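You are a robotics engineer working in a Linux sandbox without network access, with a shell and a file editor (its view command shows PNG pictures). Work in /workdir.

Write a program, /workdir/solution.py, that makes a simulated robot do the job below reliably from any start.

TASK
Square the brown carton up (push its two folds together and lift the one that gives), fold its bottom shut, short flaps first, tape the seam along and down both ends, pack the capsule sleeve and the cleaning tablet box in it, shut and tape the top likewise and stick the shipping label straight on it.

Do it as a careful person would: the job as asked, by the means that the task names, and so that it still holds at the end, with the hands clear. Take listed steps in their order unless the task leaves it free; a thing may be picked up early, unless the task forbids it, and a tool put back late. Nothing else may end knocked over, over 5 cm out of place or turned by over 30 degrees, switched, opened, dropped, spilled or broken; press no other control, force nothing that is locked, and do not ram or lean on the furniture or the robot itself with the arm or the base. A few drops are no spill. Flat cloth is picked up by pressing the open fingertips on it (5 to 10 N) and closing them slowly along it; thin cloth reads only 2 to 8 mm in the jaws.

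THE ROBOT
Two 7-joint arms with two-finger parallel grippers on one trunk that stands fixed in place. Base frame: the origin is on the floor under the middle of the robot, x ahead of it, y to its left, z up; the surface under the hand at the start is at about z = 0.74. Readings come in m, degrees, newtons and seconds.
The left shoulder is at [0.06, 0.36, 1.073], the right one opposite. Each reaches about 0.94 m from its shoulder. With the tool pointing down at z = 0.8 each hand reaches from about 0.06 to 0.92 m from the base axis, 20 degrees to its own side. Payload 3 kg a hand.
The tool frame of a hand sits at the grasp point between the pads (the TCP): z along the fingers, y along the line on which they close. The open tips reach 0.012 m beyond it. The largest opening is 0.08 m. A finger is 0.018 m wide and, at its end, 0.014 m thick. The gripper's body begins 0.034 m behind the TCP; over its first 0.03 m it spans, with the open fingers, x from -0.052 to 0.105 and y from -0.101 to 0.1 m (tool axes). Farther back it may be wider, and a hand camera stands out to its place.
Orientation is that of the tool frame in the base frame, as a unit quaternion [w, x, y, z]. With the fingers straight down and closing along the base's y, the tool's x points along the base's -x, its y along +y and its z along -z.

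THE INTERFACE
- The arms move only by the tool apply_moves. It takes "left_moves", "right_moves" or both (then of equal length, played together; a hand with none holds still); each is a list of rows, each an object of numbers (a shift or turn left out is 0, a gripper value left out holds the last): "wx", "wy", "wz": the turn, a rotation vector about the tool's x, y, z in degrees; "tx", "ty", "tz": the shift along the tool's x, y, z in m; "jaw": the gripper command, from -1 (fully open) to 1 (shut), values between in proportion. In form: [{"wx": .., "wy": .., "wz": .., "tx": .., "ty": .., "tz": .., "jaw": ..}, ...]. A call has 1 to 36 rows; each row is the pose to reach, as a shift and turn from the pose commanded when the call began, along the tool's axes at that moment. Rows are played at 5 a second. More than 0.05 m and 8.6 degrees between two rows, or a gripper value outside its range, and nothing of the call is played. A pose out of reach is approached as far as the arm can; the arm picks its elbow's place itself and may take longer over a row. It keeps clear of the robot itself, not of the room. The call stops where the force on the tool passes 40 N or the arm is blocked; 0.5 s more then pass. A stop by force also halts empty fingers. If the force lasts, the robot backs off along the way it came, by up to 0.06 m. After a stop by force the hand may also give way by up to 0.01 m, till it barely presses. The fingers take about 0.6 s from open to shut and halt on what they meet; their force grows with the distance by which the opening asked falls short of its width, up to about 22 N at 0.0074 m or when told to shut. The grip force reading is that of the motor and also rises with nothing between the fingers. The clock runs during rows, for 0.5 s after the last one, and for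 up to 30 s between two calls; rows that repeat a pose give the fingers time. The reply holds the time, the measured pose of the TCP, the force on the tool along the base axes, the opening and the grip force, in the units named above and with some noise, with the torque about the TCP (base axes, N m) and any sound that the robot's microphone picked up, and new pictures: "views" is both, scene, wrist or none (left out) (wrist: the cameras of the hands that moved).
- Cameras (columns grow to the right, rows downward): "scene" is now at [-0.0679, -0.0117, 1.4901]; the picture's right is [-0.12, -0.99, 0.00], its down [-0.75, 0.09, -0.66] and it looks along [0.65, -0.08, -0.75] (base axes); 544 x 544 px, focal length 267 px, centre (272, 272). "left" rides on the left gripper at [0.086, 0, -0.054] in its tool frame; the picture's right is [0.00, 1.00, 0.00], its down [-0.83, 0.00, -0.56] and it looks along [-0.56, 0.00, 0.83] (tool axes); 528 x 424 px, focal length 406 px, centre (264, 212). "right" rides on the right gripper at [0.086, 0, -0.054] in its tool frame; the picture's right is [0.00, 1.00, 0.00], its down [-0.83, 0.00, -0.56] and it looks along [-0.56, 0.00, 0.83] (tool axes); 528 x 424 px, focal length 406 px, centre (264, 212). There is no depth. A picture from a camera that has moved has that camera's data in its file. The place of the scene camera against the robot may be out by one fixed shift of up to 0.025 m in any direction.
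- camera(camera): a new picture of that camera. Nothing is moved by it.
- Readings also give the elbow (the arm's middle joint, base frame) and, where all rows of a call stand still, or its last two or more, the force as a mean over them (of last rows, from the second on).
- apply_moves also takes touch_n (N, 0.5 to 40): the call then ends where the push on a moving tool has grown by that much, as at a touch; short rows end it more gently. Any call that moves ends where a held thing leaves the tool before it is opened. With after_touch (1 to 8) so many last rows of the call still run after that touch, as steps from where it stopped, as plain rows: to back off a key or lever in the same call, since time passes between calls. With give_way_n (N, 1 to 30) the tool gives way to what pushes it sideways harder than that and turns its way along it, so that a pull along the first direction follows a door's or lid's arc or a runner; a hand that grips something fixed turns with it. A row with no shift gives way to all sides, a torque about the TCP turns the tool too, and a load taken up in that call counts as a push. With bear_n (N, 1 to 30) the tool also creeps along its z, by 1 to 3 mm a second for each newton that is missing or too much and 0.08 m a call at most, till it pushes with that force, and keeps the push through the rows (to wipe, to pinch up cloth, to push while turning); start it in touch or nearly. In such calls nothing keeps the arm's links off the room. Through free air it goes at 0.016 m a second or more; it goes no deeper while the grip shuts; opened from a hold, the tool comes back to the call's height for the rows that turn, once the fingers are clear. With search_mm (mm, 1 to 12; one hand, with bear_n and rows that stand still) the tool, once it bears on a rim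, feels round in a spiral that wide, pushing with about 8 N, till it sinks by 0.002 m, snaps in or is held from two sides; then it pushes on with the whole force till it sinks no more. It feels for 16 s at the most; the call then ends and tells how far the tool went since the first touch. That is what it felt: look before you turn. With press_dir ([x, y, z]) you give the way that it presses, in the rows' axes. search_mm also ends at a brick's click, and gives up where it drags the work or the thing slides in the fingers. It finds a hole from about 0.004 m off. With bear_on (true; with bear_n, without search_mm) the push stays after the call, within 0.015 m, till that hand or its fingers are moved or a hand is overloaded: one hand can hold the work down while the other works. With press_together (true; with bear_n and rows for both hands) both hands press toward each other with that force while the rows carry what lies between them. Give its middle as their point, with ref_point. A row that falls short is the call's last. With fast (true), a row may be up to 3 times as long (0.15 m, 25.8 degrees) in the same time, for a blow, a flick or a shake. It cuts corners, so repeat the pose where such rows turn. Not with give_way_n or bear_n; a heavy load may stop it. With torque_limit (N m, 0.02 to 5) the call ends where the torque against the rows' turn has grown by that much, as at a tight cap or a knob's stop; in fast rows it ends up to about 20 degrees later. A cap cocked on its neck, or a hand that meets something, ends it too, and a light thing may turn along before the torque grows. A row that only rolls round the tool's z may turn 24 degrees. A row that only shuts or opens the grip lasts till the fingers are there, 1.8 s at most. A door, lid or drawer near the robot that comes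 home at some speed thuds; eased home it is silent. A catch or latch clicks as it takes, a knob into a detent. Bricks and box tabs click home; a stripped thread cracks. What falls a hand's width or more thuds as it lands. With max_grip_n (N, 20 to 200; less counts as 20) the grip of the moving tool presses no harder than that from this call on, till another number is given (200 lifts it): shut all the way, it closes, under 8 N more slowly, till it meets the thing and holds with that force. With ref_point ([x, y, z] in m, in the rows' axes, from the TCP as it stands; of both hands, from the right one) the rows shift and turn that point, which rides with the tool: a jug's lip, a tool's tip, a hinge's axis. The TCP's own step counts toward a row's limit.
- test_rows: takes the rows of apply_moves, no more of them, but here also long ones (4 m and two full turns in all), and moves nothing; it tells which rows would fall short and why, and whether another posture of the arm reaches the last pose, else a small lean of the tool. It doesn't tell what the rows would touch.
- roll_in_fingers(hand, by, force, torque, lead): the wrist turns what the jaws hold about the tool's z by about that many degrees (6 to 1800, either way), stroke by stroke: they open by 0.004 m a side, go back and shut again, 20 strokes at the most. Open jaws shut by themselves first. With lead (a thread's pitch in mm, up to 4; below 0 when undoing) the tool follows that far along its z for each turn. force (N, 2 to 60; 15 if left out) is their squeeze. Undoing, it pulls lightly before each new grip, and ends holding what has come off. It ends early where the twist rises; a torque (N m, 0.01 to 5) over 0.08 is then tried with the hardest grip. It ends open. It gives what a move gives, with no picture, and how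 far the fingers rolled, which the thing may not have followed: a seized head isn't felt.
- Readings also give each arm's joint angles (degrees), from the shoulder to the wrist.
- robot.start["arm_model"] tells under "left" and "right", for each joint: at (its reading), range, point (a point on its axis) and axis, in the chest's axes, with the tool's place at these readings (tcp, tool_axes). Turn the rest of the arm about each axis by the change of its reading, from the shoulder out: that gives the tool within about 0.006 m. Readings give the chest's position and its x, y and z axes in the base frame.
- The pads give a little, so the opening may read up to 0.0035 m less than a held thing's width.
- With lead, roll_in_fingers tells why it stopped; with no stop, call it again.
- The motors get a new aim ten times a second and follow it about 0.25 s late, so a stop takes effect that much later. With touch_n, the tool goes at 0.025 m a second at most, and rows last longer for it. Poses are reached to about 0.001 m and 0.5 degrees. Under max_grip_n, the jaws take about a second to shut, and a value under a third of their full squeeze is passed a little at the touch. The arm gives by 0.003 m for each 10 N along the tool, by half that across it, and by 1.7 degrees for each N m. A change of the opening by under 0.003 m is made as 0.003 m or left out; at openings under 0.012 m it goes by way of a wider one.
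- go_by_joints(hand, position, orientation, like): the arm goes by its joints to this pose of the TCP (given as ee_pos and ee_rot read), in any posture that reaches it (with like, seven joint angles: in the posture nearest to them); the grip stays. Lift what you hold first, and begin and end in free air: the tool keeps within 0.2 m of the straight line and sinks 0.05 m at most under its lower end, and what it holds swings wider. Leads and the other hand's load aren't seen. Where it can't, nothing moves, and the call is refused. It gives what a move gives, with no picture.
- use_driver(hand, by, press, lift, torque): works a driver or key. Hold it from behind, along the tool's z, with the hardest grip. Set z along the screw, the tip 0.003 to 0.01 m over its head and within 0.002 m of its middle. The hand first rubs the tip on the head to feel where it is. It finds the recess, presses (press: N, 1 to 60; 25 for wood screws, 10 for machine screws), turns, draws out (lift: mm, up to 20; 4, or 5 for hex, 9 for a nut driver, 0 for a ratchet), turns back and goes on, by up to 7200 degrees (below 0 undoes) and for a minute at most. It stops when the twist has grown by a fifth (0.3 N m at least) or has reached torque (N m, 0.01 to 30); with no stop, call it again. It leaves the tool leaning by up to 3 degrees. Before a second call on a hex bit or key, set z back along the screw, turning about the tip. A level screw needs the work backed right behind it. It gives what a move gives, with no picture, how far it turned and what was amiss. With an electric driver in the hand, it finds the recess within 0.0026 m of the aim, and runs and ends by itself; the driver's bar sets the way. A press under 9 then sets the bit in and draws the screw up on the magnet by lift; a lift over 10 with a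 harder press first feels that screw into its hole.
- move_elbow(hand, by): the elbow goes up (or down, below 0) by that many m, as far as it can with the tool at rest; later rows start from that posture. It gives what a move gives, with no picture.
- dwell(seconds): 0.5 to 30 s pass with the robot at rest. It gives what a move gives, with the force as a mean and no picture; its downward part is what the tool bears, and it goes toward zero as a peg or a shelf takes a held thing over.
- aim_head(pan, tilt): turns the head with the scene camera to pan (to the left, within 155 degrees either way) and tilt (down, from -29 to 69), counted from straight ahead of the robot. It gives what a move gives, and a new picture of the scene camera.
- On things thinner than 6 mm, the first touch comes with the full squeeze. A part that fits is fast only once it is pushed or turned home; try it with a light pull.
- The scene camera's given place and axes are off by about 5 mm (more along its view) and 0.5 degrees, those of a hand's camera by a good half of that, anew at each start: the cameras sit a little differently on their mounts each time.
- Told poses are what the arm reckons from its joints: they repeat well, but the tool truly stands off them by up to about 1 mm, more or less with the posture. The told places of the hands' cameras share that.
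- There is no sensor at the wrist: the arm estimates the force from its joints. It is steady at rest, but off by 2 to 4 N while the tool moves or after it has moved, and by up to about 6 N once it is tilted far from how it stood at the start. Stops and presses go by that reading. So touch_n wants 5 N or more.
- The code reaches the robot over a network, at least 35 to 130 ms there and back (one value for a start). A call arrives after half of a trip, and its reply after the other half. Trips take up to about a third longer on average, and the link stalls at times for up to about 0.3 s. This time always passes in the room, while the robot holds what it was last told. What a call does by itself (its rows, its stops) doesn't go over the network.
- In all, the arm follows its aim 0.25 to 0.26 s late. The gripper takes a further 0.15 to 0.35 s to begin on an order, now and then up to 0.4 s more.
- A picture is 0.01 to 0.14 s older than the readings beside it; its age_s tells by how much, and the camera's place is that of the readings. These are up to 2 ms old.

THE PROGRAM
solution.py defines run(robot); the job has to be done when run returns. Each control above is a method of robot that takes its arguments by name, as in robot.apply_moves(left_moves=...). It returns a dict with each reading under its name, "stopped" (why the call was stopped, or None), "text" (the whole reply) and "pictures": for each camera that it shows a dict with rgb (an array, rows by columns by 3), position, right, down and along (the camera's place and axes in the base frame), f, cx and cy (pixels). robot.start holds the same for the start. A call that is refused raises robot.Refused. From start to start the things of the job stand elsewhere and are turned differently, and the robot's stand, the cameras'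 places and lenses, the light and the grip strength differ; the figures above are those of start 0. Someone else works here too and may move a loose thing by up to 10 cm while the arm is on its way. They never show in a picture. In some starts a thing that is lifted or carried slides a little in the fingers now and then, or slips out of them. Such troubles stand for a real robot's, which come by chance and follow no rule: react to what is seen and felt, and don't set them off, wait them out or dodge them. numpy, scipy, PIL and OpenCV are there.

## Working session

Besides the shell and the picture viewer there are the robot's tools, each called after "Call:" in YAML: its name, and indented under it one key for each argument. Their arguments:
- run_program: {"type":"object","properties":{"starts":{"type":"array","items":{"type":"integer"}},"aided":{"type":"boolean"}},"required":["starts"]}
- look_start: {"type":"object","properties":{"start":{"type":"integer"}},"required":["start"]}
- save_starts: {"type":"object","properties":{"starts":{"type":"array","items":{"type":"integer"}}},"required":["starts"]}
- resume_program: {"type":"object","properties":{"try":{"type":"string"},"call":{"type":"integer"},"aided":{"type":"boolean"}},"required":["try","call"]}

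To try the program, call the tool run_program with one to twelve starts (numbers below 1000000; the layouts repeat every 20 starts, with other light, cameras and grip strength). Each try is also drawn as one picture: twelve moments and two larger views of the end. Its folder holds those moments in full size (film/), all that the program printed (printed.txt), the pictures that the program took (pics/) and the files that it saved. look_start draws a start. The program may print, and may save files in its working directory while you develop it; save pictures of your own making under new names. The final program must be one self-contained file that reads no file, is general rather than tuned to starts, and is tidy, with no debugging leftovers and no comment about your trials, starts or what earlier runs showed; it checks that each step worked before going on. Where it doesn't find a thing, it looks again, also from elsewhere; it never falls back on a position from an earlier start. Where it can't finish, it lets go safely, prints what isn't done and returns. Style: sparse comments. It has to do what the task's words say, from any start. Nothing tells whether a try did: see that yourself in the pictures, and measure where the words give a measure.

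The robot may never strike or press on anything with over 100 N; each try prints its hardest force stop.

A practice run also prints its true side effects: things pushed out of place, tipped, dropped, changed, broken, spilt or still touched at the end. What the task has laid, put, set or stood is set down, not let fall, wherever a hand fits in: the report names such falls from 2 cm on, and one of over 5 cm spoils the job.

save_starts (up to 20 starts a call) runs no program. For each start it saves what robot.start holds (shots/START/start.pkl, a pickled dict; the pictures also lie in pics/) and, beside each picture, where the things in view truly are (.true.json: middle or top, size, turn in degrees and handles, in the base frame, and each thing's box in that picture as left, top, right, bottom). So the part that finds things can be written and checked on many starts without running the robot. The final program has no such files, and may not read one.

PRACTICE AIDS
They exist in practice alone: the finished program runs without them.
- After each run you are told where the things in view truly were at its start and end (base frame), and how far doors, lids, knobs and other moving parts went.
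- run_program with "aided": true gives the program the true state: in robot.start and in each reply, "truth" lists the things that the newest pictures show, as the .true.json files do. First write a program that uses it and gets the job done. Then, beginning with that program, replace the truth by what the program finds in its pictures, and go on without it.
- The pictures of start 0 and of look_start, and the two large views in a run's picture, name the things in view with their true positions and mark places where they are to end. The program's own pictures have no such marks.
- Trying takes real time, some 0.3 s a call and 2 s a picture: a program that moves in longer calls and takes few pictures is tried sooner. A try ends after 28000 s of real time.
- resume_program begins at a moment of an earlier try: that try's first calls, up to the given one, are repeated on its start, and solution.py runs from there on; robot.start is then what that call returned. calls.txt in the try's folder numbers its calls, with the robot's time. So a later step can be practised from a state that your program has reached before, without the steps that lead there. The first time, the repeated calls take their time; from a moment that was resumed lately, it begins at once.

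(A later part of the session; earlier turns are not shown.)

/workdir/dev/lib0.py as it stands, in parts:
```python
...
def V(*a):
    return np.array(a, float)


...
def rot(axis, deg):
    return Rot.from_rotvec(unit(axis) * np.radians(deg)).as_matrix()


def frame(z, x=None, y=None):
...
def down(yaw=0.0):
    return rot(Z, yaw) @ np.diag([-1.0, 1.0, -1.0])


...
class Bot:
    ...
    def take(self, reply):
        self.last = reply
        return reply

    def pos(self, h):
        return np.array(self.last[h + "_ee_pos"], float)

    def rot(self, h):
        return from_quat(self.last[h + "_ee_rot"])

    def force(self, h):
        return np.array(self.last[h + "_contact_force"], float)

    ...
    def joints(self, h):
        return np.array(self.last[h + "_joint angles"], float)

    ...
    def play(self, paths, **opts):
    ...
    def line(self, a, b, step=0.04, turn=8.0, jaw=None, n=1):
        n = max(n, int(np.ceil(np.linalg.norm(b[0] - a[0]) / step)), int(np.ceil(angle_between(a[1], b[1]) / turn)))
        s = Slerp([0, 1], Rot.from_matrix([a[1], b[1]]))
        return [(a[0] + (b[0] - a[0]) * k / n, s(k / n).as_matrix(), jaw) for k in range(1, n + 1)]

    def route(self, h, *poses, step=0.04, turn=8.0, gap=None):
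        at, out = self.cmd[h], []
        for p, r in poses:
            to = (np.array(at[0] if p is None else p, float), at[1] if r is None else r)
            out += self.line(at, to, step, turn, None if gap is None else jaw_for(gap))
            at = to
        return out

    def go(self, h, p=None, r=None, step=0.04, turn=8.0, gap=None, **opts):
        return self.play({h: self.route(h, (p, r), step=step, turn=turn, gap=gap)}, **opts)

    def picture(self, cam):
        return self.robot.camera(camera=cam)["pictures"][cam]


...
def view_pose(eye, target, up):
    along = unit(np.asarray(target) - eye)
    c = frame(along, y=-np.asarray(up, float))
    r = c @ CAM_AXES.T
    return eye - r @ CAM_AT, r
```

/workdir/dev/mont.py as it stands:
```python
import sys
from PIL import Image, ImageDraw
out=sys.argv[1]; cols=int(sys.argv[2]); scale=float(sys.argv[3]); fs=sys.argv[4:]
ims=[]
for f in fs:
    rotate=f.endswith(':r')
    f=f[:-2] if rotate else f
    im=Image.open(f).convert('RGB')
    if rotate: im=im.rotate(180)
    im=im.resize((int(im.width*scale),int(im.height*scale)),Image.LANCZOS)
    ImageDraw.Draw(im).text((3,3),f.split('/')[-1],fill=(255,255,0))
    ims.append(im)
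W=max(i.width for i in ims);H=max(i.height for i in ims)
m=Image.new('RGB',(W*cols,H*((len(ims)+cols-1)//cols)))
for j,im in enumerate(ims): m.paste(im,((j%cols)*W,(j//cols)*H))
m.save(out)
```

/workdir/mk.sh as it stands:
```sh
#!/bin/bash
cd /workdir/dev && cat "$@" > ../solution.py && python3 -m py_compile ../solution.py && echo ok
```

Call:
run_program:
  starts: [9]

```text
start 9: the program ran to its end; ended at 31 s after 23 calls; force stops 0; side effects: none; picture: runs/003_start9/film.png
truly, at the start (base frame, m): capsule sleeve middle [0.553, -0.036, 0.76], turned -96.0 degrees; brown carton inside top [0.35, -0.05, 0.813], turned -90.0 degrees; cleaning tablet box middle [0.594, -0.161, 0.757], turned -174.0 degrees; shipping label middle [0.545, 0.21, 0.815], turned -90.0 degrees; label feeder middle [0.571, 0.21, 0.777], turned -90.0 degrees; leaflet middle [0.769, -0.12, 0.873], turned -90.0 degrees; long dark post middle [0.565, 0.405, 0.832], turned -90.0 degrees; brown carton back top flap middle [0.481, -0.19, 0.751], turned to 0.0 degrees (shut 90.0, open 0.0); long dark post middle [0.565, 0.455, 0.832], turned -90.0 degrees; red tape gun middle [0.459, -0.426, 0.769], turned 10.0 degrees; brown carton back wall middle [0.395, -0.19, 0.751], turned to 178.0 degrees (shut 90.0, open 0.0); brown carton left top flap middle [0.477, -0.02, 0.748], turned to 0.0 degrees (shut 90.0, open 0.0); short pale post middle [0.565, 0.505, 0.818], turned -90.0 degrees; brown carton left wall middle [0.395, -0.02, 0.748], turned to 2.0 degrees (shut 90.0, open 0.0); post rack middle [0.565, 0.48, 0.758], turned -90.0 degrees; brass thumb nut middle [0.485, 0.465, 0.75], turned -90.0 degrees
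truly, at the end (base frame, m): capsule sleeve middle [0.553, -0.036, 0.76], turned -96.0 degrees; brown carton inside top [0.35, -0.05, 0.813], turned -90.0 degrees; cleaning tablet box middle [0.594, -0.161, 0.757], turned -174.0 degrees; shipping label middle [0.545, 0.21, 0.815], turned -90.0 degrees; red tape gun middle [0.459, -0.426, 0.769], turned 10.0 degrees; long dark post middle [0.565, 0.405, 0.832], turned -90.0 degrees; long dark post middle [0.565, 0.455, 0.832], turned -90.0 degrees; brown carton back top flap middle [0.481, -0.19, 0.751], turned to 0.0 degrees (shut 90.0, open 0.0); label feeder middle [0.571, 0.21, 0.777], turned -90.0 degrees; short pale post middle [0.565, 0.505, 0.818], turned -90.0 degrees; brown carton back wall middle [0.395, -0.19, 0.751], turned to 178.0 degrees (shut 90.0, open 0.0); brass thumb nut middle [0.485, 0.465, 0.75], turned -90.0 degrees; post rack middle [0.565, 0.48, 0.758], turned -90.0 degrees; short pale post middle [0.565, 0.555, 0.818], turned -90.0 degrees; pale shelf middle [0.37, 0.52, 0.745], turned -90.0 degrees; leaflet middle [0.769, -0.12, 0.873], turned -90.0 degrees
truly, parts that move: brown carton back top flap turns from 90 (shut) to 0 (open) degrees: 0 at the start, 0 to 0 on the way, 0 at the end; brown carton back wall turns from 90 (shut) to 0 (open) degrees: 178 at the start, 178 to 178 on the way, 178 at the end; brown carton left top flap turns from 90 (shut) to 0 (open) degrees: 0 at the start, 0 to 0 on the way, 0 at the end; brown carton left wall turns from 90 (shut) to 0 (open) degrees: 2 at the start, 2 to 2 on the way, 2 at the end; brown carton right top flap turns from 90 (shut) to 0 (open) degrees: -0 at the start, -0 to -0 on the way, -0 at the end; brown carton right wall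 turns from 90 (shut) to 0 (open) degrees: 2 at the start, 2 to 2 on the way, 2 at the end; brown carton back bottom flap turns from 90 (shut) to 0 (open) degrees: 0 at the start, 0 to 0 on the way, 0 at the end; brown carton front bottom flap turns from 90 (shut) to 0 (open) degrees: 0 at the start, 0 to 0 on the way, 0 at the end
right [ 0.6157 -0.45    0.8569] [ 0.6155 -0.4505  0.8564] [-5.4 38.8 -2.8 92.5 -2.9 82.8 -6.7] None
right [ 0.6057 -0.42    0.8269] [ 0.6051 -0.4204  0.8266] [-3.7 39.5 -1.7 96.3 -2.1 78.5 -4.2] None
right [ 0.5407 -0.45    0.9069] [ 0.54   -0.4504  0.9067] [ -5.5  22.2  -3.4 111.7  -3.9  79.8  -7.1] None
right [ 0.4007 -0.47    0.8869] [ 0.3999 -0.4697  0.8864] [ -7.9   5.7  -6.3 140.5  -8.   67.4  -8.8] None
right [ 0.5759 -0.3974  0.8417] [ 0.576  -0.3974  0.8415] [ -4.8  18.7   2.8 131.9 -31.4  33.8 117.4] None
right [ 0.44   -0.3215  0.8765] [ 0.4402 -0.3223  0.8762] [109.3  21.6 -90.2 155.  -12.1  35.1 117.8] None
right [ 0.6034 -0.4184  0.8398] [ 0.5995 -0.4052  0.9678] [  65.3   98.7 -107.3  117.7   87.5  111.   118.8] None
right [ 0.5716 -0.4576  0.8596] [ 0.5715 -0.458   0.8599] [  56.2   44.6  -70.3  127.5   64.4   57.7 -138.3] None
```

```bash
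cd /workdir && P=runs/003_start9/pics; ls $P/*.png; python3 dev/mont.py pics/a.png 3 1.1 $(ls $P/*right.png | sed -n '2,9p' | sed 's/$/:r/')
```

```text
runs/003_start9/pics/000_left.png
runs/003_start9/pics/000_right.png
runs/003_start9/pics/000_scene.png
runs/003_start9/pics/003_right.png
runs/003_start9/pics/005_right.png
runs/003_start9/pics/008_right.png
runs/003_start9/pics/010_right.png
runs/003_start9/pics/014_right.png
runs/003_start9/pics/016_right.png
runs/003_start9/pics/021_right.png
runs/003_start9/pics/028_right.png
```

View /workdir/pics/a.png

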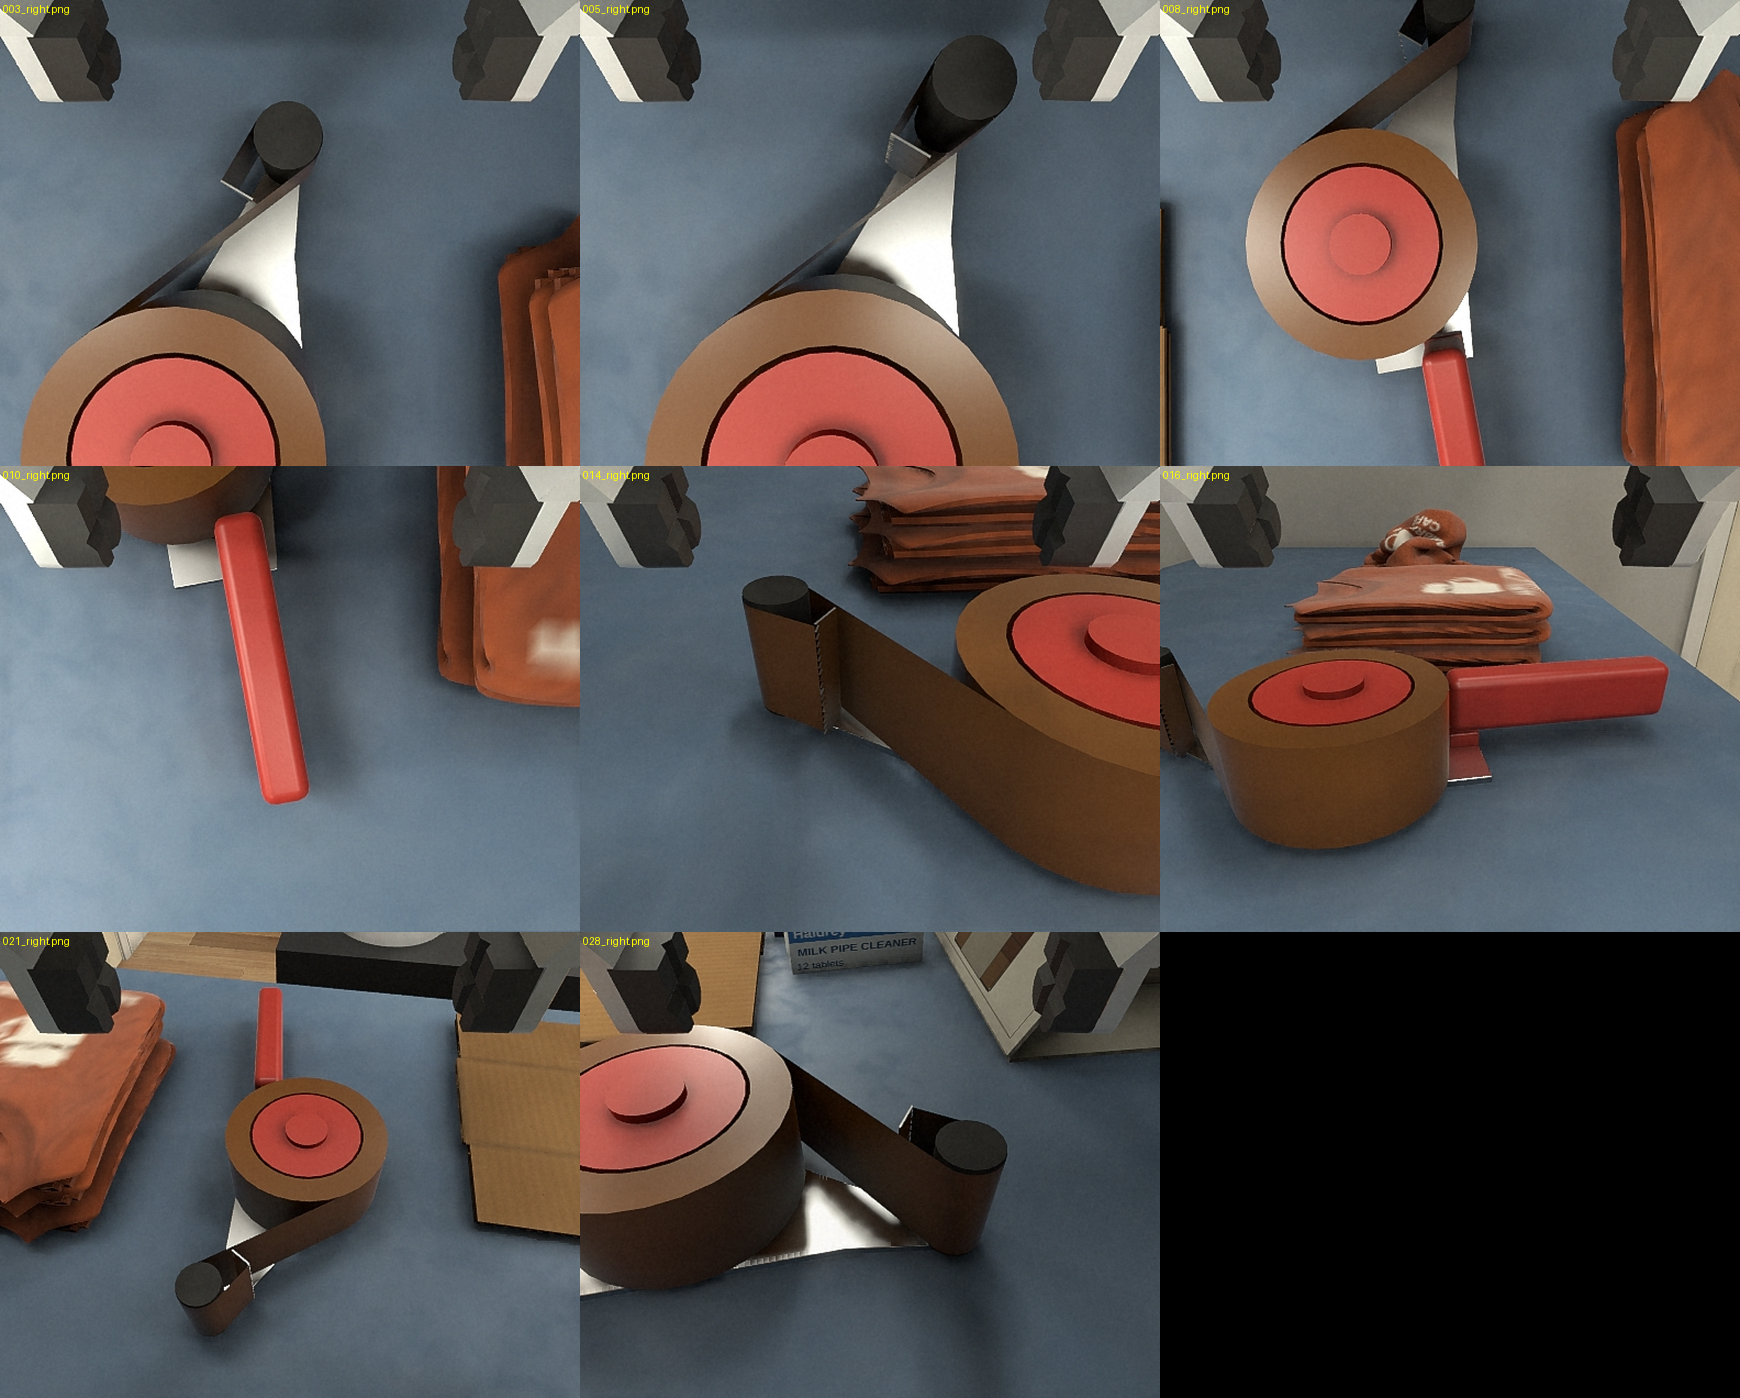

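```bash
cd /workdir && cat > dev/tools.py <<'EOF'
import json, numpy as np, cv2
from PIL import Image, ImageDraw
def load(png):
    d=json.load(open(png[:-4]+'.json'))
    p={k:(np.array(v,float) if isinstance(v,list) else v) for k,v in d.items()}
    p['rgb']=np.array(Image.open(png).convert('RGB'))
    return p
def project(p,P):
    d=np.asarray(P)-p['position']
    z=d@p['along']
    return np.stack([p['cx']+p['f']*(d@p['right'])/z,p['cy']+p['f']*(d@p['down'])/z],-1)
def ray(p,u,v):
    return p['along']+p['right']*(u-p['cx'])/p['f']+p['down']*(v-p['cy'])/p['f']
def onz(p,u,v,z):
    r=ray(p,u,v); return p['position']+r*(z-p['position'][2])/r[2]
def rectify(p,o,ex,ey,xr,yr,res,grid=0.01,lab=2):
    xs=np.arange(xr[0],xr[1],res); ys=np.arange(yr[1],yr[0],-res)
    P=np.asarray(o)+xs[None,:,None]*np.asarray(ex)+ys[:,None,None]*np.asarray(ey)
    uv=(project(p,P)-0.5).astype(np.float32)
    im=Image.fromarray(cv2.remap(p['rgb'],uv[...,0],uv[...,1],cv2.INTER_CUBIC))
    d=ImageDraw.Draw(im,'RGBA')
    if grid:
        for k in range(int(np.ceil(xr[0]/grid)),int(xr[1]/grid)+1):
            u=(k*grid-xr[0])/res; d.line([(u,0),(u,im.height)],fill=(255,255,0,110 if k%5==0 else 45))
            if k%lab==0: d.text((u+1,0),f'{k*grid*1000:.0f}',fill=(255,255,0))
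        for k in range(int(np.ceil(yr[0]/grid)),int(yr[1]/grid)+1):
            v=(yr[1]-k*grid)/res; d.line([(0,v),(im.width,v)],fill=(255,255,0,110 if k%5==0 else 45))
            if k%lab==0: d.text((0,v),f'{k*grid*1000:.0f}',fill=(255,255,0))
    return im
def stack(ims,cols=1):
    W=max(i.width for i in ims);H=max(i.height for i in ims)
    m=Image.new('RGB',(W*cols,H*((len(ims)+cols-1)//cols)))
    for j,im in enumerate(ims): m.paste(im,((j%cols)*W,(j//cols)*H))
    return m
EOF
cd dev && python3 -c "
from tools import *
a=np.radians(10); ex=np.array([np.cos(a),np.sin(a),0]); ey=np.array([-np.sin(a),np.cos(a),0])
P='/workdir/runs/003_start9/pics/'
o=lambda z:np.array([0.37,-0.459,z])
ims=[rectify(load(P+'003_right.png'),o(0.794),ex,ey,(0.1,0.27),(-0.06,0.09),0.00025),
rectify(load(P+'008_right.png'),o(0.794),ex,ey,(0.04,0.21),(-0.06,0.09),0.00025),
rectify(load(P+'010_right.png'),o(0.784),ex,ey,(-0.08,0.09),(-0.06,0.09),0.00025),
rectify(load(P+'003_right.png'),o(0.743),ex,ey,(0.1,0.27),(-0.06,0.09),0.00025)]
stack(ims,2).save('../pics/a.png')
"
```

```text
(no output)
```

View /workdir/pics/a.png

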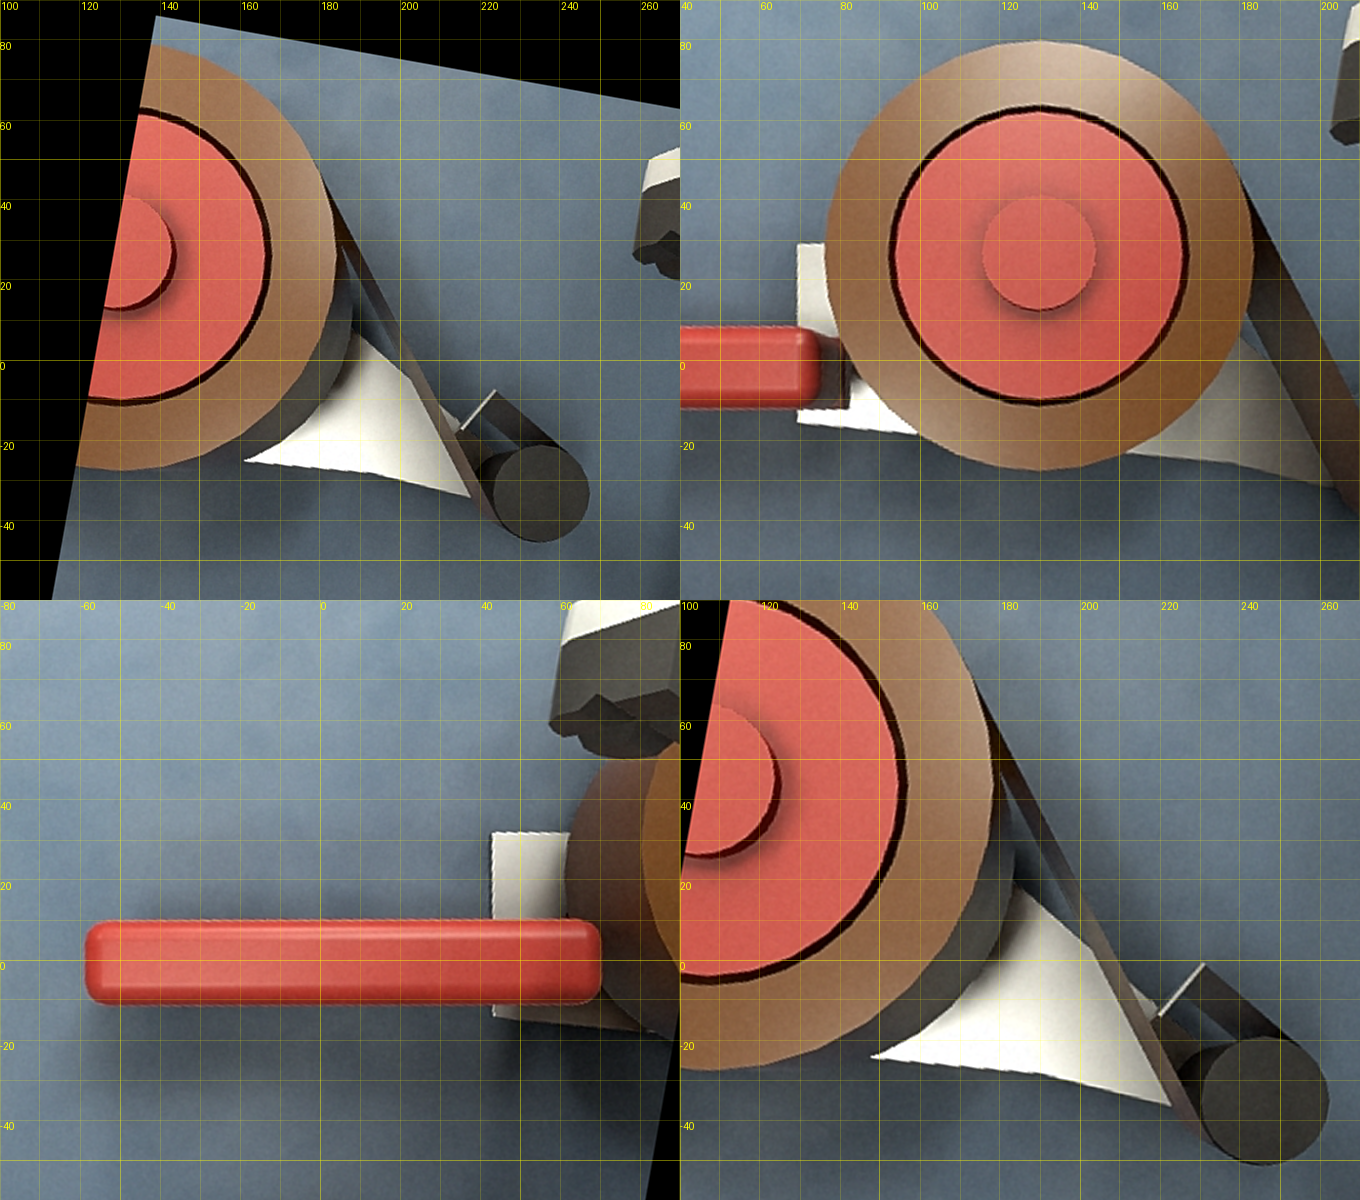

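```bash
cd /workdir/dev && cat > e1.py <<'EOF'

def run(robot):
    b = Bot(robot)
    def look(h, eye, tgt, up):
        p, r = view_pose(V(*eye), V(*tgt), V(*up))
        rep = b.go(h, p, r)
        print(h, p, b.pos(h), b.joints(h), rep["stopped"])
        return b.picture(h)
    b.go(L, V(0.5, 0.2, 0.95), down(), gap=0)
    b.go(R, V(0.5, -0.25, 1.1), down(90))
    look(R, (0.5, -0.25, 1.0), (0.5, 0.2, 1.0), (0, 0, -1))
    b.go(L, V(0.5, 0.2, 0.95), down(90), gap=0)
    b.picture(R)
    b.go(L, V(0.5, 0.2, 0.95), down(-90), gap=0.08)
    b.picture(R)
    b.go(L, V(0.5, 0.05, 1.0), frame(-Y, x=Z), gap=0.0)
    b.picture(R)
    print(b.pos(L), b.rot(L))
EOF
../mk.sh lib0.py e1.py
```

```text
ok
```

Call:
run_program:
  starts: [10]
  aided: true

```text
start 10: the program ran to its end; ended at 20 s after 10 calls; force stops 0; side effects: none; picture: runs/004_start10/film.png
truly, at the start (base frame, m): capsule sleeve middle [0.54, 0.107, 0.76], turned -180.0 degrees; brown carton inside top [0.4, -0.05, 0.813], turned -90.0 degrees; cleaning tablet box middle [0.628, -0.133, 0.757], turned -94.0 degrees; shipping label middle [0.595, 0.21, 0.815], turned -90.0 degrees; brown carton back top flap middle [0.531, -0.19, 0.751], turned to 0.0 degrees (shut 90.0, open 0.0); red tape gun middle [0.509, -0.426, 0.769], turned 10.0 degrees; label feeder middle [0.621, 0.21, 0.777], turned -90.0 degrees; long dark post middle [0.615, 0.405, 0.832], turned -90.0 degrees; brown carton back wall middle [0.445, -0.19, 0.751], turned to 178.0 degrees (shut 90.0, open 0.0); leaflet middle [0.819, -0.12, 0.873], turned -90.0 degrees; long dark post middle [0.615, 0.455, 0.832], turned -90.0 degrees; brown carton front top flap middle [0.531, -0.05, 0.742], turned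 to 0.0 degrees (shut 90.0, open 0.0); brown carton back bottom flap middle [0.359, -0.19, 0.751], turned to 0.0 degrees (shut 90.0, open 0.0); brass thumb nut middle [0.535, 0.41, 0.75], turned -90.0 degrees; brown carton left top flap middle [0.527, -0.02, 0.748], turned to 0.0 degrees (shut 90.0, open 0.0); short pale post middle [0.615, 0.505, 0.818], turned -90.0 degrees
truly, at the end (base frame, m): capsule sleeve middle [0.54, 0.107, 0.76], turned -180.0 degrees; brown carton inside top [0.4, -0.05, 0.813], turned -90.0 degrees; cleaning tablet box middle [0.628, -0.133, 0.757], turned -94.0 degrees; shipping label middle [0.595, 0.21, 0.815], turned -90.0 degrees; brown carton left top flap middle [0.527, -0.02, 0.748], turned to 0.0 degrees (shut 90.0, open 0.0); brown carton left wall middle [0.445, -0.02, 0.748], turned to 2.0 degrees (shut 90.0, open 0.0); brown carton front top flap middle [0.531, -0.05, 0.742], turned to 0.0 degrees (shut 90.0, open 0.0); brown carton back top flap middle [0.531, -0.19, 0.751], turned to 0.0 degrees (shut 90.0, open 0.0); brown carton left bottom flap middle [0.363, -0.02, 0.748], turned to 0.0 degrees (shut 90.0, open 0.0); brown carton back wall middle [0.445, -0.19, 0.751], turned to 178.0 degrees (shut 90.0, open 0.0); label feeder middle [0.621, 0.21, 0.777], turned -90.0 degrees; brown carton front bottom flap middle [0.359, -0.05, 0.742], turned to 0.0 degrees (shut 90.0, open 0.0); brown carton back bottom flap middle [0.359, -0.19, 0.751], turned to 0.0 degrees (shut 90.0, open 0.0); red tape gun middle [0.509, -0.426, 0.769], turned 10.0 degrees; leaflet middle [0.819, -0.12, 0.873], turned -90.0 degrees; long dark post middle [0.615, 0.405, 0.832], turned -90.0 degrees
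truly, parts that move: brown carton back top flap turns from 90 (shut) to 0 (open) degrees: 0 at the start, 0 to 0 on the way, 0 at the end; brown carton back wall turns from 90 (shut) to 0 (open) degrees: 178 at the start, 178 to 178 on the way, 178 at the end; brown carton front top flap turns from 90 (shut) to 0 (open) degrees: 0 at the start, 0 to 0 on the way, 0 at the end; brown carton back bottom flap turns from 90 (shut) to 0 (open) degrees: 0 at the start, 0 to 0 on the way, 0 at the end; brown carton left top flap turns from 90 (shut) to 0 (open) degrees: 0 at the start, 0 to 0 on the way, 0 at the end; brown carton left wall turns from 90 (shut) to 0 (open) degrees: 2 at the start, 2 to 2 on the way, 2 at the end; brown carton left bottom flap turns from 90 (shut) to 0 (open) degrees: 0 at the start, 0 to 0 on the way, 0 at the end; brown carton front bottom flap turns from 90 (shut) to 0 (open) degrees: 0 at the start, 0 to 0 on the way, 0 at the end
right [ 0.5    -0.1569  1.0407] [ 0.5001 -0.1569  1.0407] [  24.2   -9.   -14.4  141.5   66.7   59.3 -123.5] None
[0.5003 0.05   0.9997] [[-0.001 -1.     0.001]
 [-0.001 -0.001 -1.   ]
 [ 1.    -0.001 -0.001]]
```

```bash
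cd /workdir/dev && ls ../runs/004_start10/pics/*.png && python3 -c "
from tools import *
import glob
fs=sorted(glob.glob('/workdir/runs/004_start10/pics/*right.png'))[1:]
X,Y,Z=np.eye(3)
o=np.array([0.5,0.2,0.95])
ims=[rectify(load(f),o,X,Z,(-0.16,0.16),(-0.04,0.26),0.0005) for f in fs[:3]]
ims.append(rectify(load(fs[3]),np.array([0.5,0.1,1.0]),X,Z,(-0.16,0.16),(-0.14,0.16),0.0005))
stack(ims,2).save('../pics/a.png')
"
```

```text
../runs/004_start10/pics/000_left.png
../runs/004_start10/pics/000_right.png
../runs/004_start10/pics/000_scene.png
../runs/004_start10/pics/005_right.png
../runs/004_start10/pics/007_right.png
../runs/004_start10/pics/010_right.png
../runs/004_start10/pics/013_right.png
```

View /workdir/pics/a.png

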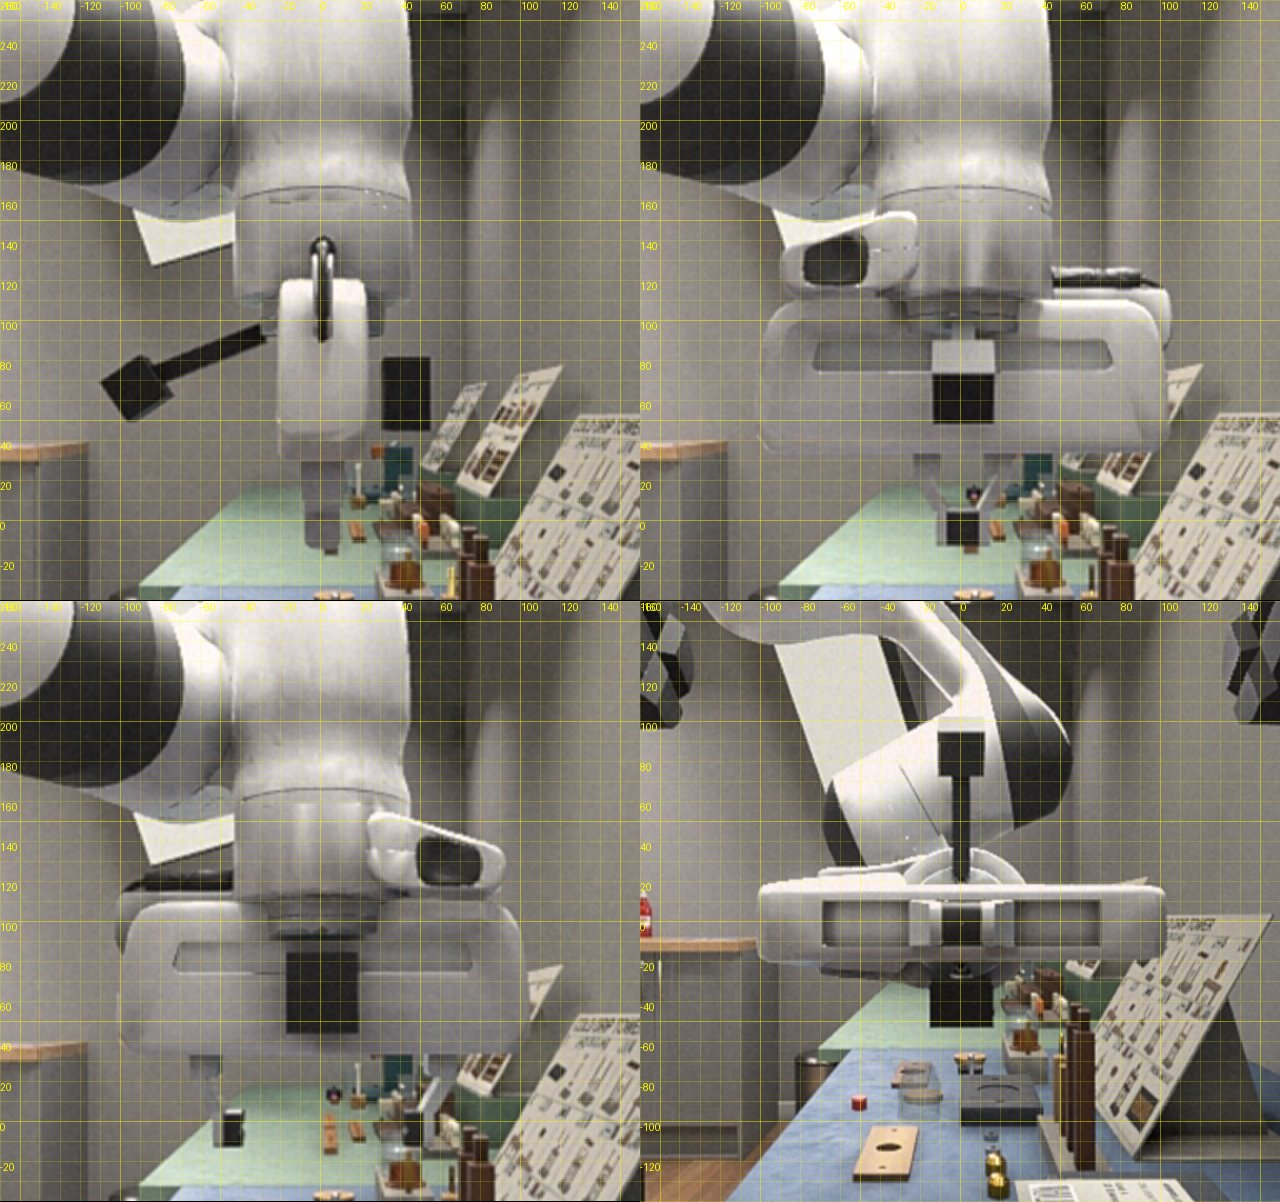

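```bash
cd /workdir/dev && cat > dbg0.py <<'EOF'

def truth(b, cam="scene"):
    r = b.robot.camera(camera=cam)
    return {t["name"].replace("brown carton ", ""): t for t in r.get("truth", [])}


def report(b, tag, cam="scene"):
    T = truth(b, cam)
    s = " ".join(f"{n.replace(' flap','').replace(' ','_')}={t['now']:.0f}" for n, t in sorted(T.items()) if "now" in t)
    c = T.get("brown carton")
    print(f"[{tag}] t={b.last['time_s']:.0f} FL={b.force(L)} FR={b.force(R)} {s}", (c["centre"], c["yaw"], c["tilt"]) if c else "")
    return T
EOF
cat > e1.py <<'EOF'

def run(robot):
    b = Bot(robot)
    zt = 0.74
    rl = rot(X, -25) @ down(-90)
    rr = rot(X, 10) @ down(90)
    print(rl, rr)
    def tcp(corner, r):
        return corner - r @ V(-0.009, 0, 0.012)
    cl = V(0.445, 0.058, zt + 0.010)
    cr = V(0.445, -0.298, zt + 0.005)
    b.play({L: b.route(L, (tcp(cl, rl) + V(0, 0, 0.1), rl), (tcp(cl, rl), rl), gap=0), R: b.route(R, (tcp(cr, rr) + V(0, 0, 0.1), rr), (tcp(cr, rr), rr), gap=0)})
    report(b, "down")
    b.go(L, tcp(cl - V(0, 0.008, 0), rl), step=0.004)
    report(b, "left in")
    b.go(R, tcp(cr + V(0, 0.02, 0), rr), step=0.002, touch_n=5)
    print(b.pos(R) + rr @ V(-0.009, 0, 0.012), b.pos(L) + rl @ V(-0.009, 0, 0.012))
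    report(b, "touch")
    p0 = b.pos(R)
    def arc(a):
        a = np.radians(a)
        return p0 + V(0, 0.14 * (1 - np.cos(a)), 0.14 * np.sin(a)) + V(0, 0.002 * min(1, a / 0.2), 0)
    last = 0
    for a in (10, 20, 40, 60, 75):
        b.play({R: [(arc(k), rr, None) for k in np.linspace(last, a, 6)[1:]]})
        last = a
        report(b, f"arc {a}")
    b.go(R, b.pos(R) + V(0, -0.1, 0.0), step=0.01)
    report(b, "released")
    robot.dwell(seconds=10)
    report(b, "10 s")
EOF
../mk.sh lib0.py dbg0.py e1.py
```

```text
ok
```

Call:
run_program:
  starts: [14]
  aided: true

```text
start 14: the program ran to its end; ended at 31 s after 20 calls; force stops 0; side effects: order carton left is still touched; picture: runs/005_start14/film.png
truly, at the start (base frame, m): capsule sleeve middle [0.65, -0.02, 0.76], turned -87.0 degrees; brown carton inside top [0.4, -0.05, 0.813], turned -90.0 degrees; cleaning tablet box middle [0.61, -0.207, 0.757], turned 77.0 degrees; shipping label middle [0.595, 0.21, 0.815], turned -90.0 degrees; long dark post middle [0.615, 0.405, 0.832], turned -90.0 degrees; label feeder middle [0.621, 0.21, 0.777], turned -90.0 degrees; long dark post middle [0.615, 0.455, 0.832], turned -90.0 degrees; short pale post middle [0.615, 0.505, 0.818], turned -90.0 degrees; brown carton back top flap middle [0.531, -0.19, 0.751], turned to 0.0 degrees (shut 90.0, open 0.0); post rack middle [0.615, 0.48, 0.758], turned -90.0 degrees; brown carton back wall middle [0.445, -0.19, 0.751], turned to 178.0 degrees (shut 90.0, open 0.0); short pale post middle [0.615, 0.555, 0.818], turned -90.0 degrees; red tape gun middle [0.509, -0.426, 0.769], turned 10.0 degrees; brown carton back bottom flap middle [0.359, -0.19, 0.751], turned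 to 0.0 degrees (shut 90.0, open 0.0); brown carton front top flap middle [0.531, -0.05, 0.742], turned to 0.0 degrees (shut 90.0, open 0.0); brown carton left top flap middle [0.527, -0.02, 0.748], turned to 0.0 degrees (shut 90.0, open 0.0)
truly, at the end (base frame, m): capsule sleeve middle [0.65, -0.02, 0.76], turned -87.0 degrees; brown carton inside top [0.401, -0.04, 0.813], turned -90.0 degrees; cleaning tablet box middle [0.61, -0.207, 0.757], turned 77.0 degrees; shipping label middle [0.595, 0.21, 0.815], turned -90.0 degrees; brown carton left wall middle [0.445, -0.01, 0.748], turned to 2.0 degrees (shut 90.0, open 0.0); brown carton left bottom flap middle [0.363, -0.01, 0.748], turned to 0.0 degrees (shut 90.0, open 0.0); brown carton left top flap middle [0.528, -0.011, 0.748], turned to 0.0 degrees (shut 90.0, open 0.0); brown carton front bottom flap middle [0.359, -0.04, 0.742], turned to 0.0 degrees (shut 90.0, open 0.0); brown carton right wall middle [0.444, -0.211, 0.744], turned to 2.0 degrees (shut 90.0, open 0.0); brown carton back wall middle [0.444, -0.18, 0.751], turned to 178.0 degrees (shut 90.0, open 0.0); brown carton right bottom flap middle [0.362, -0.21, 0.744], turned to -0.0 degrees (shut 90.0, open 0.0); brown carton right top flap middle [0.526, -0.211, 0.744], turned to -0.0 degrees (shut 90.0, open 0.0); brown carton back bottom flap middle [0.358, -0.18, 0.751], turned to 0.0 degrees (shut 90.0, open 0.0); brown carton back top flap middle [0.531, -0.181, 0.751], turned to 0.0 degrees (shut 90.0, open 0.0); red tape gun middle [0.509, -0.426, 0.769], turned 10.0 degrees; label feeder middle [0.621, 0.21, 0.777], turned -90.0 degrees
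truly, parts that move: brown carton back top flap turns from 90 (shut) to 0 (open) degrees: 0 at the start, 0 to 0 on the way, 0 at the end; brown carton back wall turns from 90 (shut) to 0 (open) degrees: 178 at the start, 178 to 178 on the way, 178 at the end; brown carton back bottom flap turns from 90 (shut) to 0 (open) degrees: 0 at the start, 0 to 0 on the way, 0 at the end; brown carton front top flap turns from 90 (shut) to 0 (open) degrees: 0 at the start, 0 to 0 on the way, 0 at the end; brown carton left top flap turns from 90 (shut) to 0 (open) degrees: 0 at the start, 0 to 0 on the way, 0 at the end; brown carton left wall turns from 90 (shut) to 0 (open) degrees: 2 at the start, 2 to 2 on the way, 2 at the end; brown carton left bottom flap turns from 90 (shut) to 0 (open) degrees: 0 at the start, 0 to 0 on the way, 0 at the end; brown carton front bottom flap turns from 90 (shut) to 0 (open) degrees: 0 at the start, 0 to 0 on the way, 0 at the end
[[-0.      1.      0.    ]
 [ 0.9063  0.     -0.4226]
 [-0.4226 -0.     -0.9063]] [[-0.     -1.      0.    ]
 [-0.9848  0.      0.1736]
 [-0.1736  0.     -0.9848]]
[down] t=4 FL=[-2.   2.4  0.1] FR=[-0.6 -0.3  1.4] back_bottom=0 back_top=0 back_wall=178 front_bottom=0 front_top=0 left_bottom=0 left_top=0 left_wall=2 
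[left in] t=5 FL=[-1.6  2.7 -0.2] FR=[ 1.  -0.2  1.9] back_bottom=0 back_top=0 back_wall=178 front_bottom=0 front_top=0 left_bottom=0 left_top=0 left_wall=2 
STOP stopped in row 11 (right hand): the force on the tool changed by as much as was asked; the commanded pose now lies on the row's line, as far along as the tool got
[ 0.4454 -0.2805  0.7447] [0.4456 0.0522 0.7506]
[touch] t=8 FL=[-2.   2.4  0.4] FR=[-0.1 -0.2  0.9] back_bottom=0 back_top=0 back_wall=178 front_bottom=0 front_top=0 left_bottom=0 left_top=0 left_wall=2 
[arc 10] t=10 FL=[-1.5  2.   0.8] FR=[-0.3 -1.1  2.1] back_bottom=0 back_top=0 back_wall=178 front_bottom=0 front_top=0 left_bottom=0 left_top=0 left_wall=2 
[arc 20] t=12 FL=[-1.5  1.9  0.7] FR=[ 0.1 -1.2  1.6] back_bottom=0 back_top=0 back_wall=178 front_bottom=0 front_top=0 left_bottom=0 left_top=0 left_wall=2 
[arc 40] t=14 FL=[-1.7  2.   0.9] FR=[-0.4 -0.3  1.9] back_bottom=0 back_top=0 back_wall=178 front_bottom=0 front_top=0 left_bottom=0 left_top=0 left_wall=2 
[arc 60] t=15 FL=[-1.5  1.3  1.2] FR=[-0.4 -1.5  1.6] back_bottom=0 back_top=0 back_wall=178 front_bottom=0 front_top=0 left_bottom=0 left_top=0 left_wall=2 
[arc 75] t=17 FL=[-2.   1.7  1.2] FR=[-0.2  1.1  0.5] back_bottom=0 back_top=0 back_wall=178 front_bottom=0 front_top=0 left_bottom=0 left_top=0 left_wall=2 
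[released] t=20 FL=[-1.6  2.4  0.3] FR=[0.  1.3 1.9] back_bottom=0 back_top=0 back_wall=178 front_bottom=0 front_top=0 left_bottom=0 left_top=0 left_wall=2 
[10 s] t=20 FL=[-1.6  2.4  0.3] FR=[0.  1.3 1.9] back_bottom=0 back_top=0 back_wall=178 front_bottom=0 front_top=0 left_bottom=0 left_top=0 left_wall=2
```

```bash
cd /workdir/dev && cat > e1.py <<'EOF'

def run(robot):
    b = Bot(robot)
    zt = 0.74
    rl = rot(X, -8) @ down(-90)
    rr = rot(X, 0) @ down(90)
    def tcp(corner, r):
        return corner - r @ V(-0.009, 0, 0.012)
    cl = V(0.445, 0.058, zt + 0.004)
    cr = V(0.445, -0.298, zt + 0.0015)
    b.play({L: b.route(L, (tcp(cl, rl) + V(0, 0, 0.1), rl), (tcp(cl, rl), rl), gap=0), R: b.route(R, (tcp(cr, rr) + V(0, 0, 0.1), rr), (tcp(cr, rr), rr), gap=0)})
    report(b, "down")
    b.go(L, tcp(cl - V(0, 0.008, 0), rl), step=0.004)
    for k in range(12):
        b.go(R, b.cmd[R][0] + V(0, 0.0015 if k else 0.005, 0))
        print(b.pos(R) + rr @ V(-0.009, 0, 0.012), b.pos(L) + rl @ V(-0.009, 0, 0.012), b.force(R), b.force(L))
        if b.force(R)[1] < -7:
            break
    report(b, "touch")
    p0 = b.cmd[R][0]
    def arc(a):
        a = np.radians(a)
        return p0 + V(0, 0.14 * (1 - np.cos(a)), 0.14 * np.sin(a))
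    last = 0
    for a in (5, 10, 20, 40, 60, 75):
        b.play({R: [(arc(k), rr, None) for k in np.linspace(last, a, 6)[1:]]})
        last = a
        report(b, f"arc {a}")
    b.go(R, b.pos(R) + V(0, -0.1, 0.0), step=0.01)
    report(b, "released")
    b.take(robot.dwell(seconds=10))
    report(b, "10 s")
EOF
../mk.sh lib0.py dbg0.py e1.py
```

```text
ok
```

Call:
run_program:
  starts: [14]
  aided: true

```text
start 14: the program ran to its end; ended at 35 s after 27 calls; force stops 1, the hardest at 44 N; side effects: none; picture: runs/006_start14/film.png
truly, at the start (base frame, m): capsule sleeve middle [0.65, -0.02, 0.76], turned -87.0 degrees; brown carton inside top [0.4, -0.05, 0.813], turned -90.0 degrees; cleaning tablet box middle [0.61, -0.207, 0.757], turned 77.0 degrees; shipping label middle [0.595, 0.21, 0.815], turned -90.0 degrees; long dark post middle [0.615, 0.405, 0.832], turned -90.0 degrees; label feeder middle [0.621, 0.21, 0.777], turned -90.0 degrees; long dark post middle [0.615, 0.455, 0.832], turned -90.0 degrees; short pale post middle [0.615, 0.505, 0.818], turned -90.0 degrees; brown carton back top flap middle [0.531, -0.19, 0.751], turned to 0.0 degrees (shut 90.0, open 0.0); post rack middle [0.615, 0.48, 0.758], turned -90.0 degrees; brown carton back wall middle [0.445, -0.19, 0.751], turned to 178.0 degrees (shut 90.0, open 0.0); short pale post middle [0.615, 0.555, 0.818], turned -90.0 degrees; red tape gun middle [0.509, -0.426, 0.769], turned 10.0 degrees; brown carton back bottom flap middle [0.359, -0.19, 0.751], turned to 0.0 degrees (shut 90.0, open 0.0); brown carton front top flap middle [0.531, -0.05, 0.742], turned to 0.0 degrees (shut 90.0, open 0.0); brown carton left top flap middle [0.527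, -0.02, 0.748], turned to 0.0 degrees (shut 90.0, open 0.0)
truly, at the end (base frame, m): capsule sleeve middle [0.65, -0.02, 0.76], turned -87.0 degrees; brown carton inside top [0.401, -0.04, 0.814], turned -90.0 degrees; cleaning tablet box middle [0.61, -0.207, 0.757], turned 77.0 degrees; shipping label middle [0.595, 0.21, 0.815], turned -90.0 degrees; brown carton left wall middle [0.446, -0.01, 0.748], turned to 2.0 degrees (shut 90.0, open 0.0); brown carton left bottom flap middle [0.363, -0.01, 0.748], turned to 0.1 degrees (shut 90.0, open 0.0); brown carton left top flap middle [0.528, -0.01, 0.748], turned to 0.1 degrees (shut 90.0, open 0.0); brown carton front bottom flap middle [0.36, -0.04, 0.742], turned to -0.0 degrees (shut 90.0, open 0.0); brown carton right wall middle [0.446, -0.21, 0.744], turned to 2.0 degrees (shut 90.0, open 0.0); brown carton back wall middle [0.446, -0.18, 0.751], turned to 178.0 degrees (shut 90.0, open 0.0); brown carton right bottom flap middle [0.364, -0.21, 0.744], turned to 0.1 degrees (shut 90.0, open 0.0); brown carton right top flap middle [0.529, -0.21, 0.744], turned to 0.1 degrees (shut 90.0, open 0.0); brown carton back bottom flap middle [0.36, -0.18, 0.75], turned to 0.2 degrees (shut 90.0, open 0.0); red tape gun middle [0.509, -0.426, 0.769], turned 10.0 degrees; brown carton back top flap middle [0.532, -0.18, 0.75], turned to 0.2 degrees (shut 90.0, open 0.0); label feeder middle [0.621, 0.21, 0.777], turned -90.0 degrees
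truly, parts that move: brown carton back top flap turns from 90 (shut) to 0 (open) degrees: 0 at the start, 0 to 0.2 on the way, 0.2 at the end; brown carton back wall turns from 90 (shut) to 0 (open) degrees: 178 at the start, 178 to 178 on the way, 178 at the end; brown carton back bottom flap turns from 90 (shut) to 0 (open) degrees: 0 at the start, 0 to 0.2 on the way, 0.2 at the end; brown carton front top flap turns from 90 (shut) to 0 (open) degrees: 0 at the start, 0 to 0 on the way, -0 at the end; brown carton left top flap turns from 90 (shut) to 0 (open) degrees: 0 at the start, 0 to 0.1 on the way, 0.1 at the end; brown carton left wall turns from 90 (shut) to 0 (open) degrees: 2 at the start, 2 to 2 on the way, 2 at the end; brown carton left bottom flap turns from 90 (shut) to 0 (open) degrees: 0 at the start, 0 to 0.1 on the way, 0.1 at the end; brown carton front bottom flap turns from 90 (shut) to 0 (open) degrees: 0 at the start, 0 to 0 on the way, -0 at the end
[down] t=4 FL=[-2.2  0.7  0.1] FR=[-1.   0.   1.7] back_bottom=0 back_top=0 back_wall=178 front_bottom=0 front_top=0 left_bottom=0 left_top=0 left_wall=2 
[ 0.445  -0.2932  0.7416] [0.4449 0.0503 0.7436] [-1.5  0.2  1. ] [-1.6  0.6 -0.6]
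[ 0.4448 -0.2918  0.7418] [0.4449 0.0503 0.7436] [-1.4  0.2  1.1] [-1.7  0.7 -0.7]
[ 0.4448 -0.2902  0.7417] [0.4449 0.0503 0.7436] [-1.   0.2  1. ] [-1.7  0.7 -0.6]
[ 0.4446 -0.2894  0.7414] [0.4449 0.0507 0.7435] [-0.8 -2.1  0.9] [-1.7  2.  -0.6]
[ 0.4448 -0.2885  0.7414] [0.4447 0.0514 0.7436] [-0.5 -3.8  0.4] [-1.7  3.9 -0.4]
[ 0.4446 -0.2875  0.7414] [0.4448 0.0526 0.7433] [-0.9 -6.   0.5] [-1.5  6.2 -0.2]
[ 0.4446 -0.287   0.7414] [0.4448 0.0531 0.7432] [-0.8 -7.4  0.4] [-1.6  7.3 -0.4]
[touch] t=11 FL=[-1.6  7.3 -0.4] FR=[-0.8 -7.4  0.4] back_bottom=0 back_top=0 back_wall=178 front_bottom=0 front_top=0 left_bottom=0 left_top=0 left_wall=2 
[arc 5] t=12 FL=[-1.7  8.4 -0.7] FR=[ 0.1 -7.5  1.8] back_bottom=0 back_top=0 back_wall=178 front_bottom=-0 front_top=0 left_bottom=0 left_top=0 left_wall=2 
[arc 10] t=14 FL=[-1.5  9.1 -1. ] FR=[ 1.3 -7.9  2.4] back_bottom=0 back_top=0 back_wall=178 front_bottom=-0 front_top=-0 left_bottom=0 left_top=0 left_wall=2 
[arc 20] t=16 FL=[-1.7 14.2  0.2] FR=[ -0.2 -15.6   2.7] back_bottom=0 back_top=0 back_wall=178 front_bottom=-0 front_top=-0 left_bottom=0 left_top=0 left_wall=2 
STOP stopped in row 5 (right hand): the force on the tool passed its limit at 44 N (the readings are from after the stop); the commanded pose is now the measured one
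[arc 40] t=18 FL=[-0.8 -1.3  0.1] FR=[ 0.5 -0.4  0.4] back_bottom=0 back_top=0 back_wall=178 front_bottom=-0 front_top=-0 left_bottom=0 left_top=0 left_wall=2 
[arc 60] t=20 FL=[-1.1 -1.2 -0.2] FR=[ 0.1 -0.4  1.4] back_bottom=0 back_top=0 back_wall=178 front_bottom=-0 front_top=-0 left_bottom=0 left_top=0 left_wall=2 
[arc 75] t=21 FL=[-0.8 -1.   0. ] FR=[-1.3  0.3  1.9] back_bottom=0 back_top=0 back_wall=178 front_bottom=-0 front_top=-0 left_bottom=0 left_top=0 left_wall=2 
[released] t=24 FL=[-0.8 -0.9  0. ] FR=[ 1.1 -0.1  0.2] back_bottom=0 back_top=0 back_wall=178 front_bottom=-0 front_top=-0 left_bottom=0 left_top=0 left_wall=2 
[10 s] t=35 FL=[-0.7 -1.   0.1] FR=[0.9 0.3 0.7] back_bottom=0 back_top=0 back_wall=178 front_bottom=-0 front_top=-0 left_bottom=0 left_top=0 left_wall=2
```

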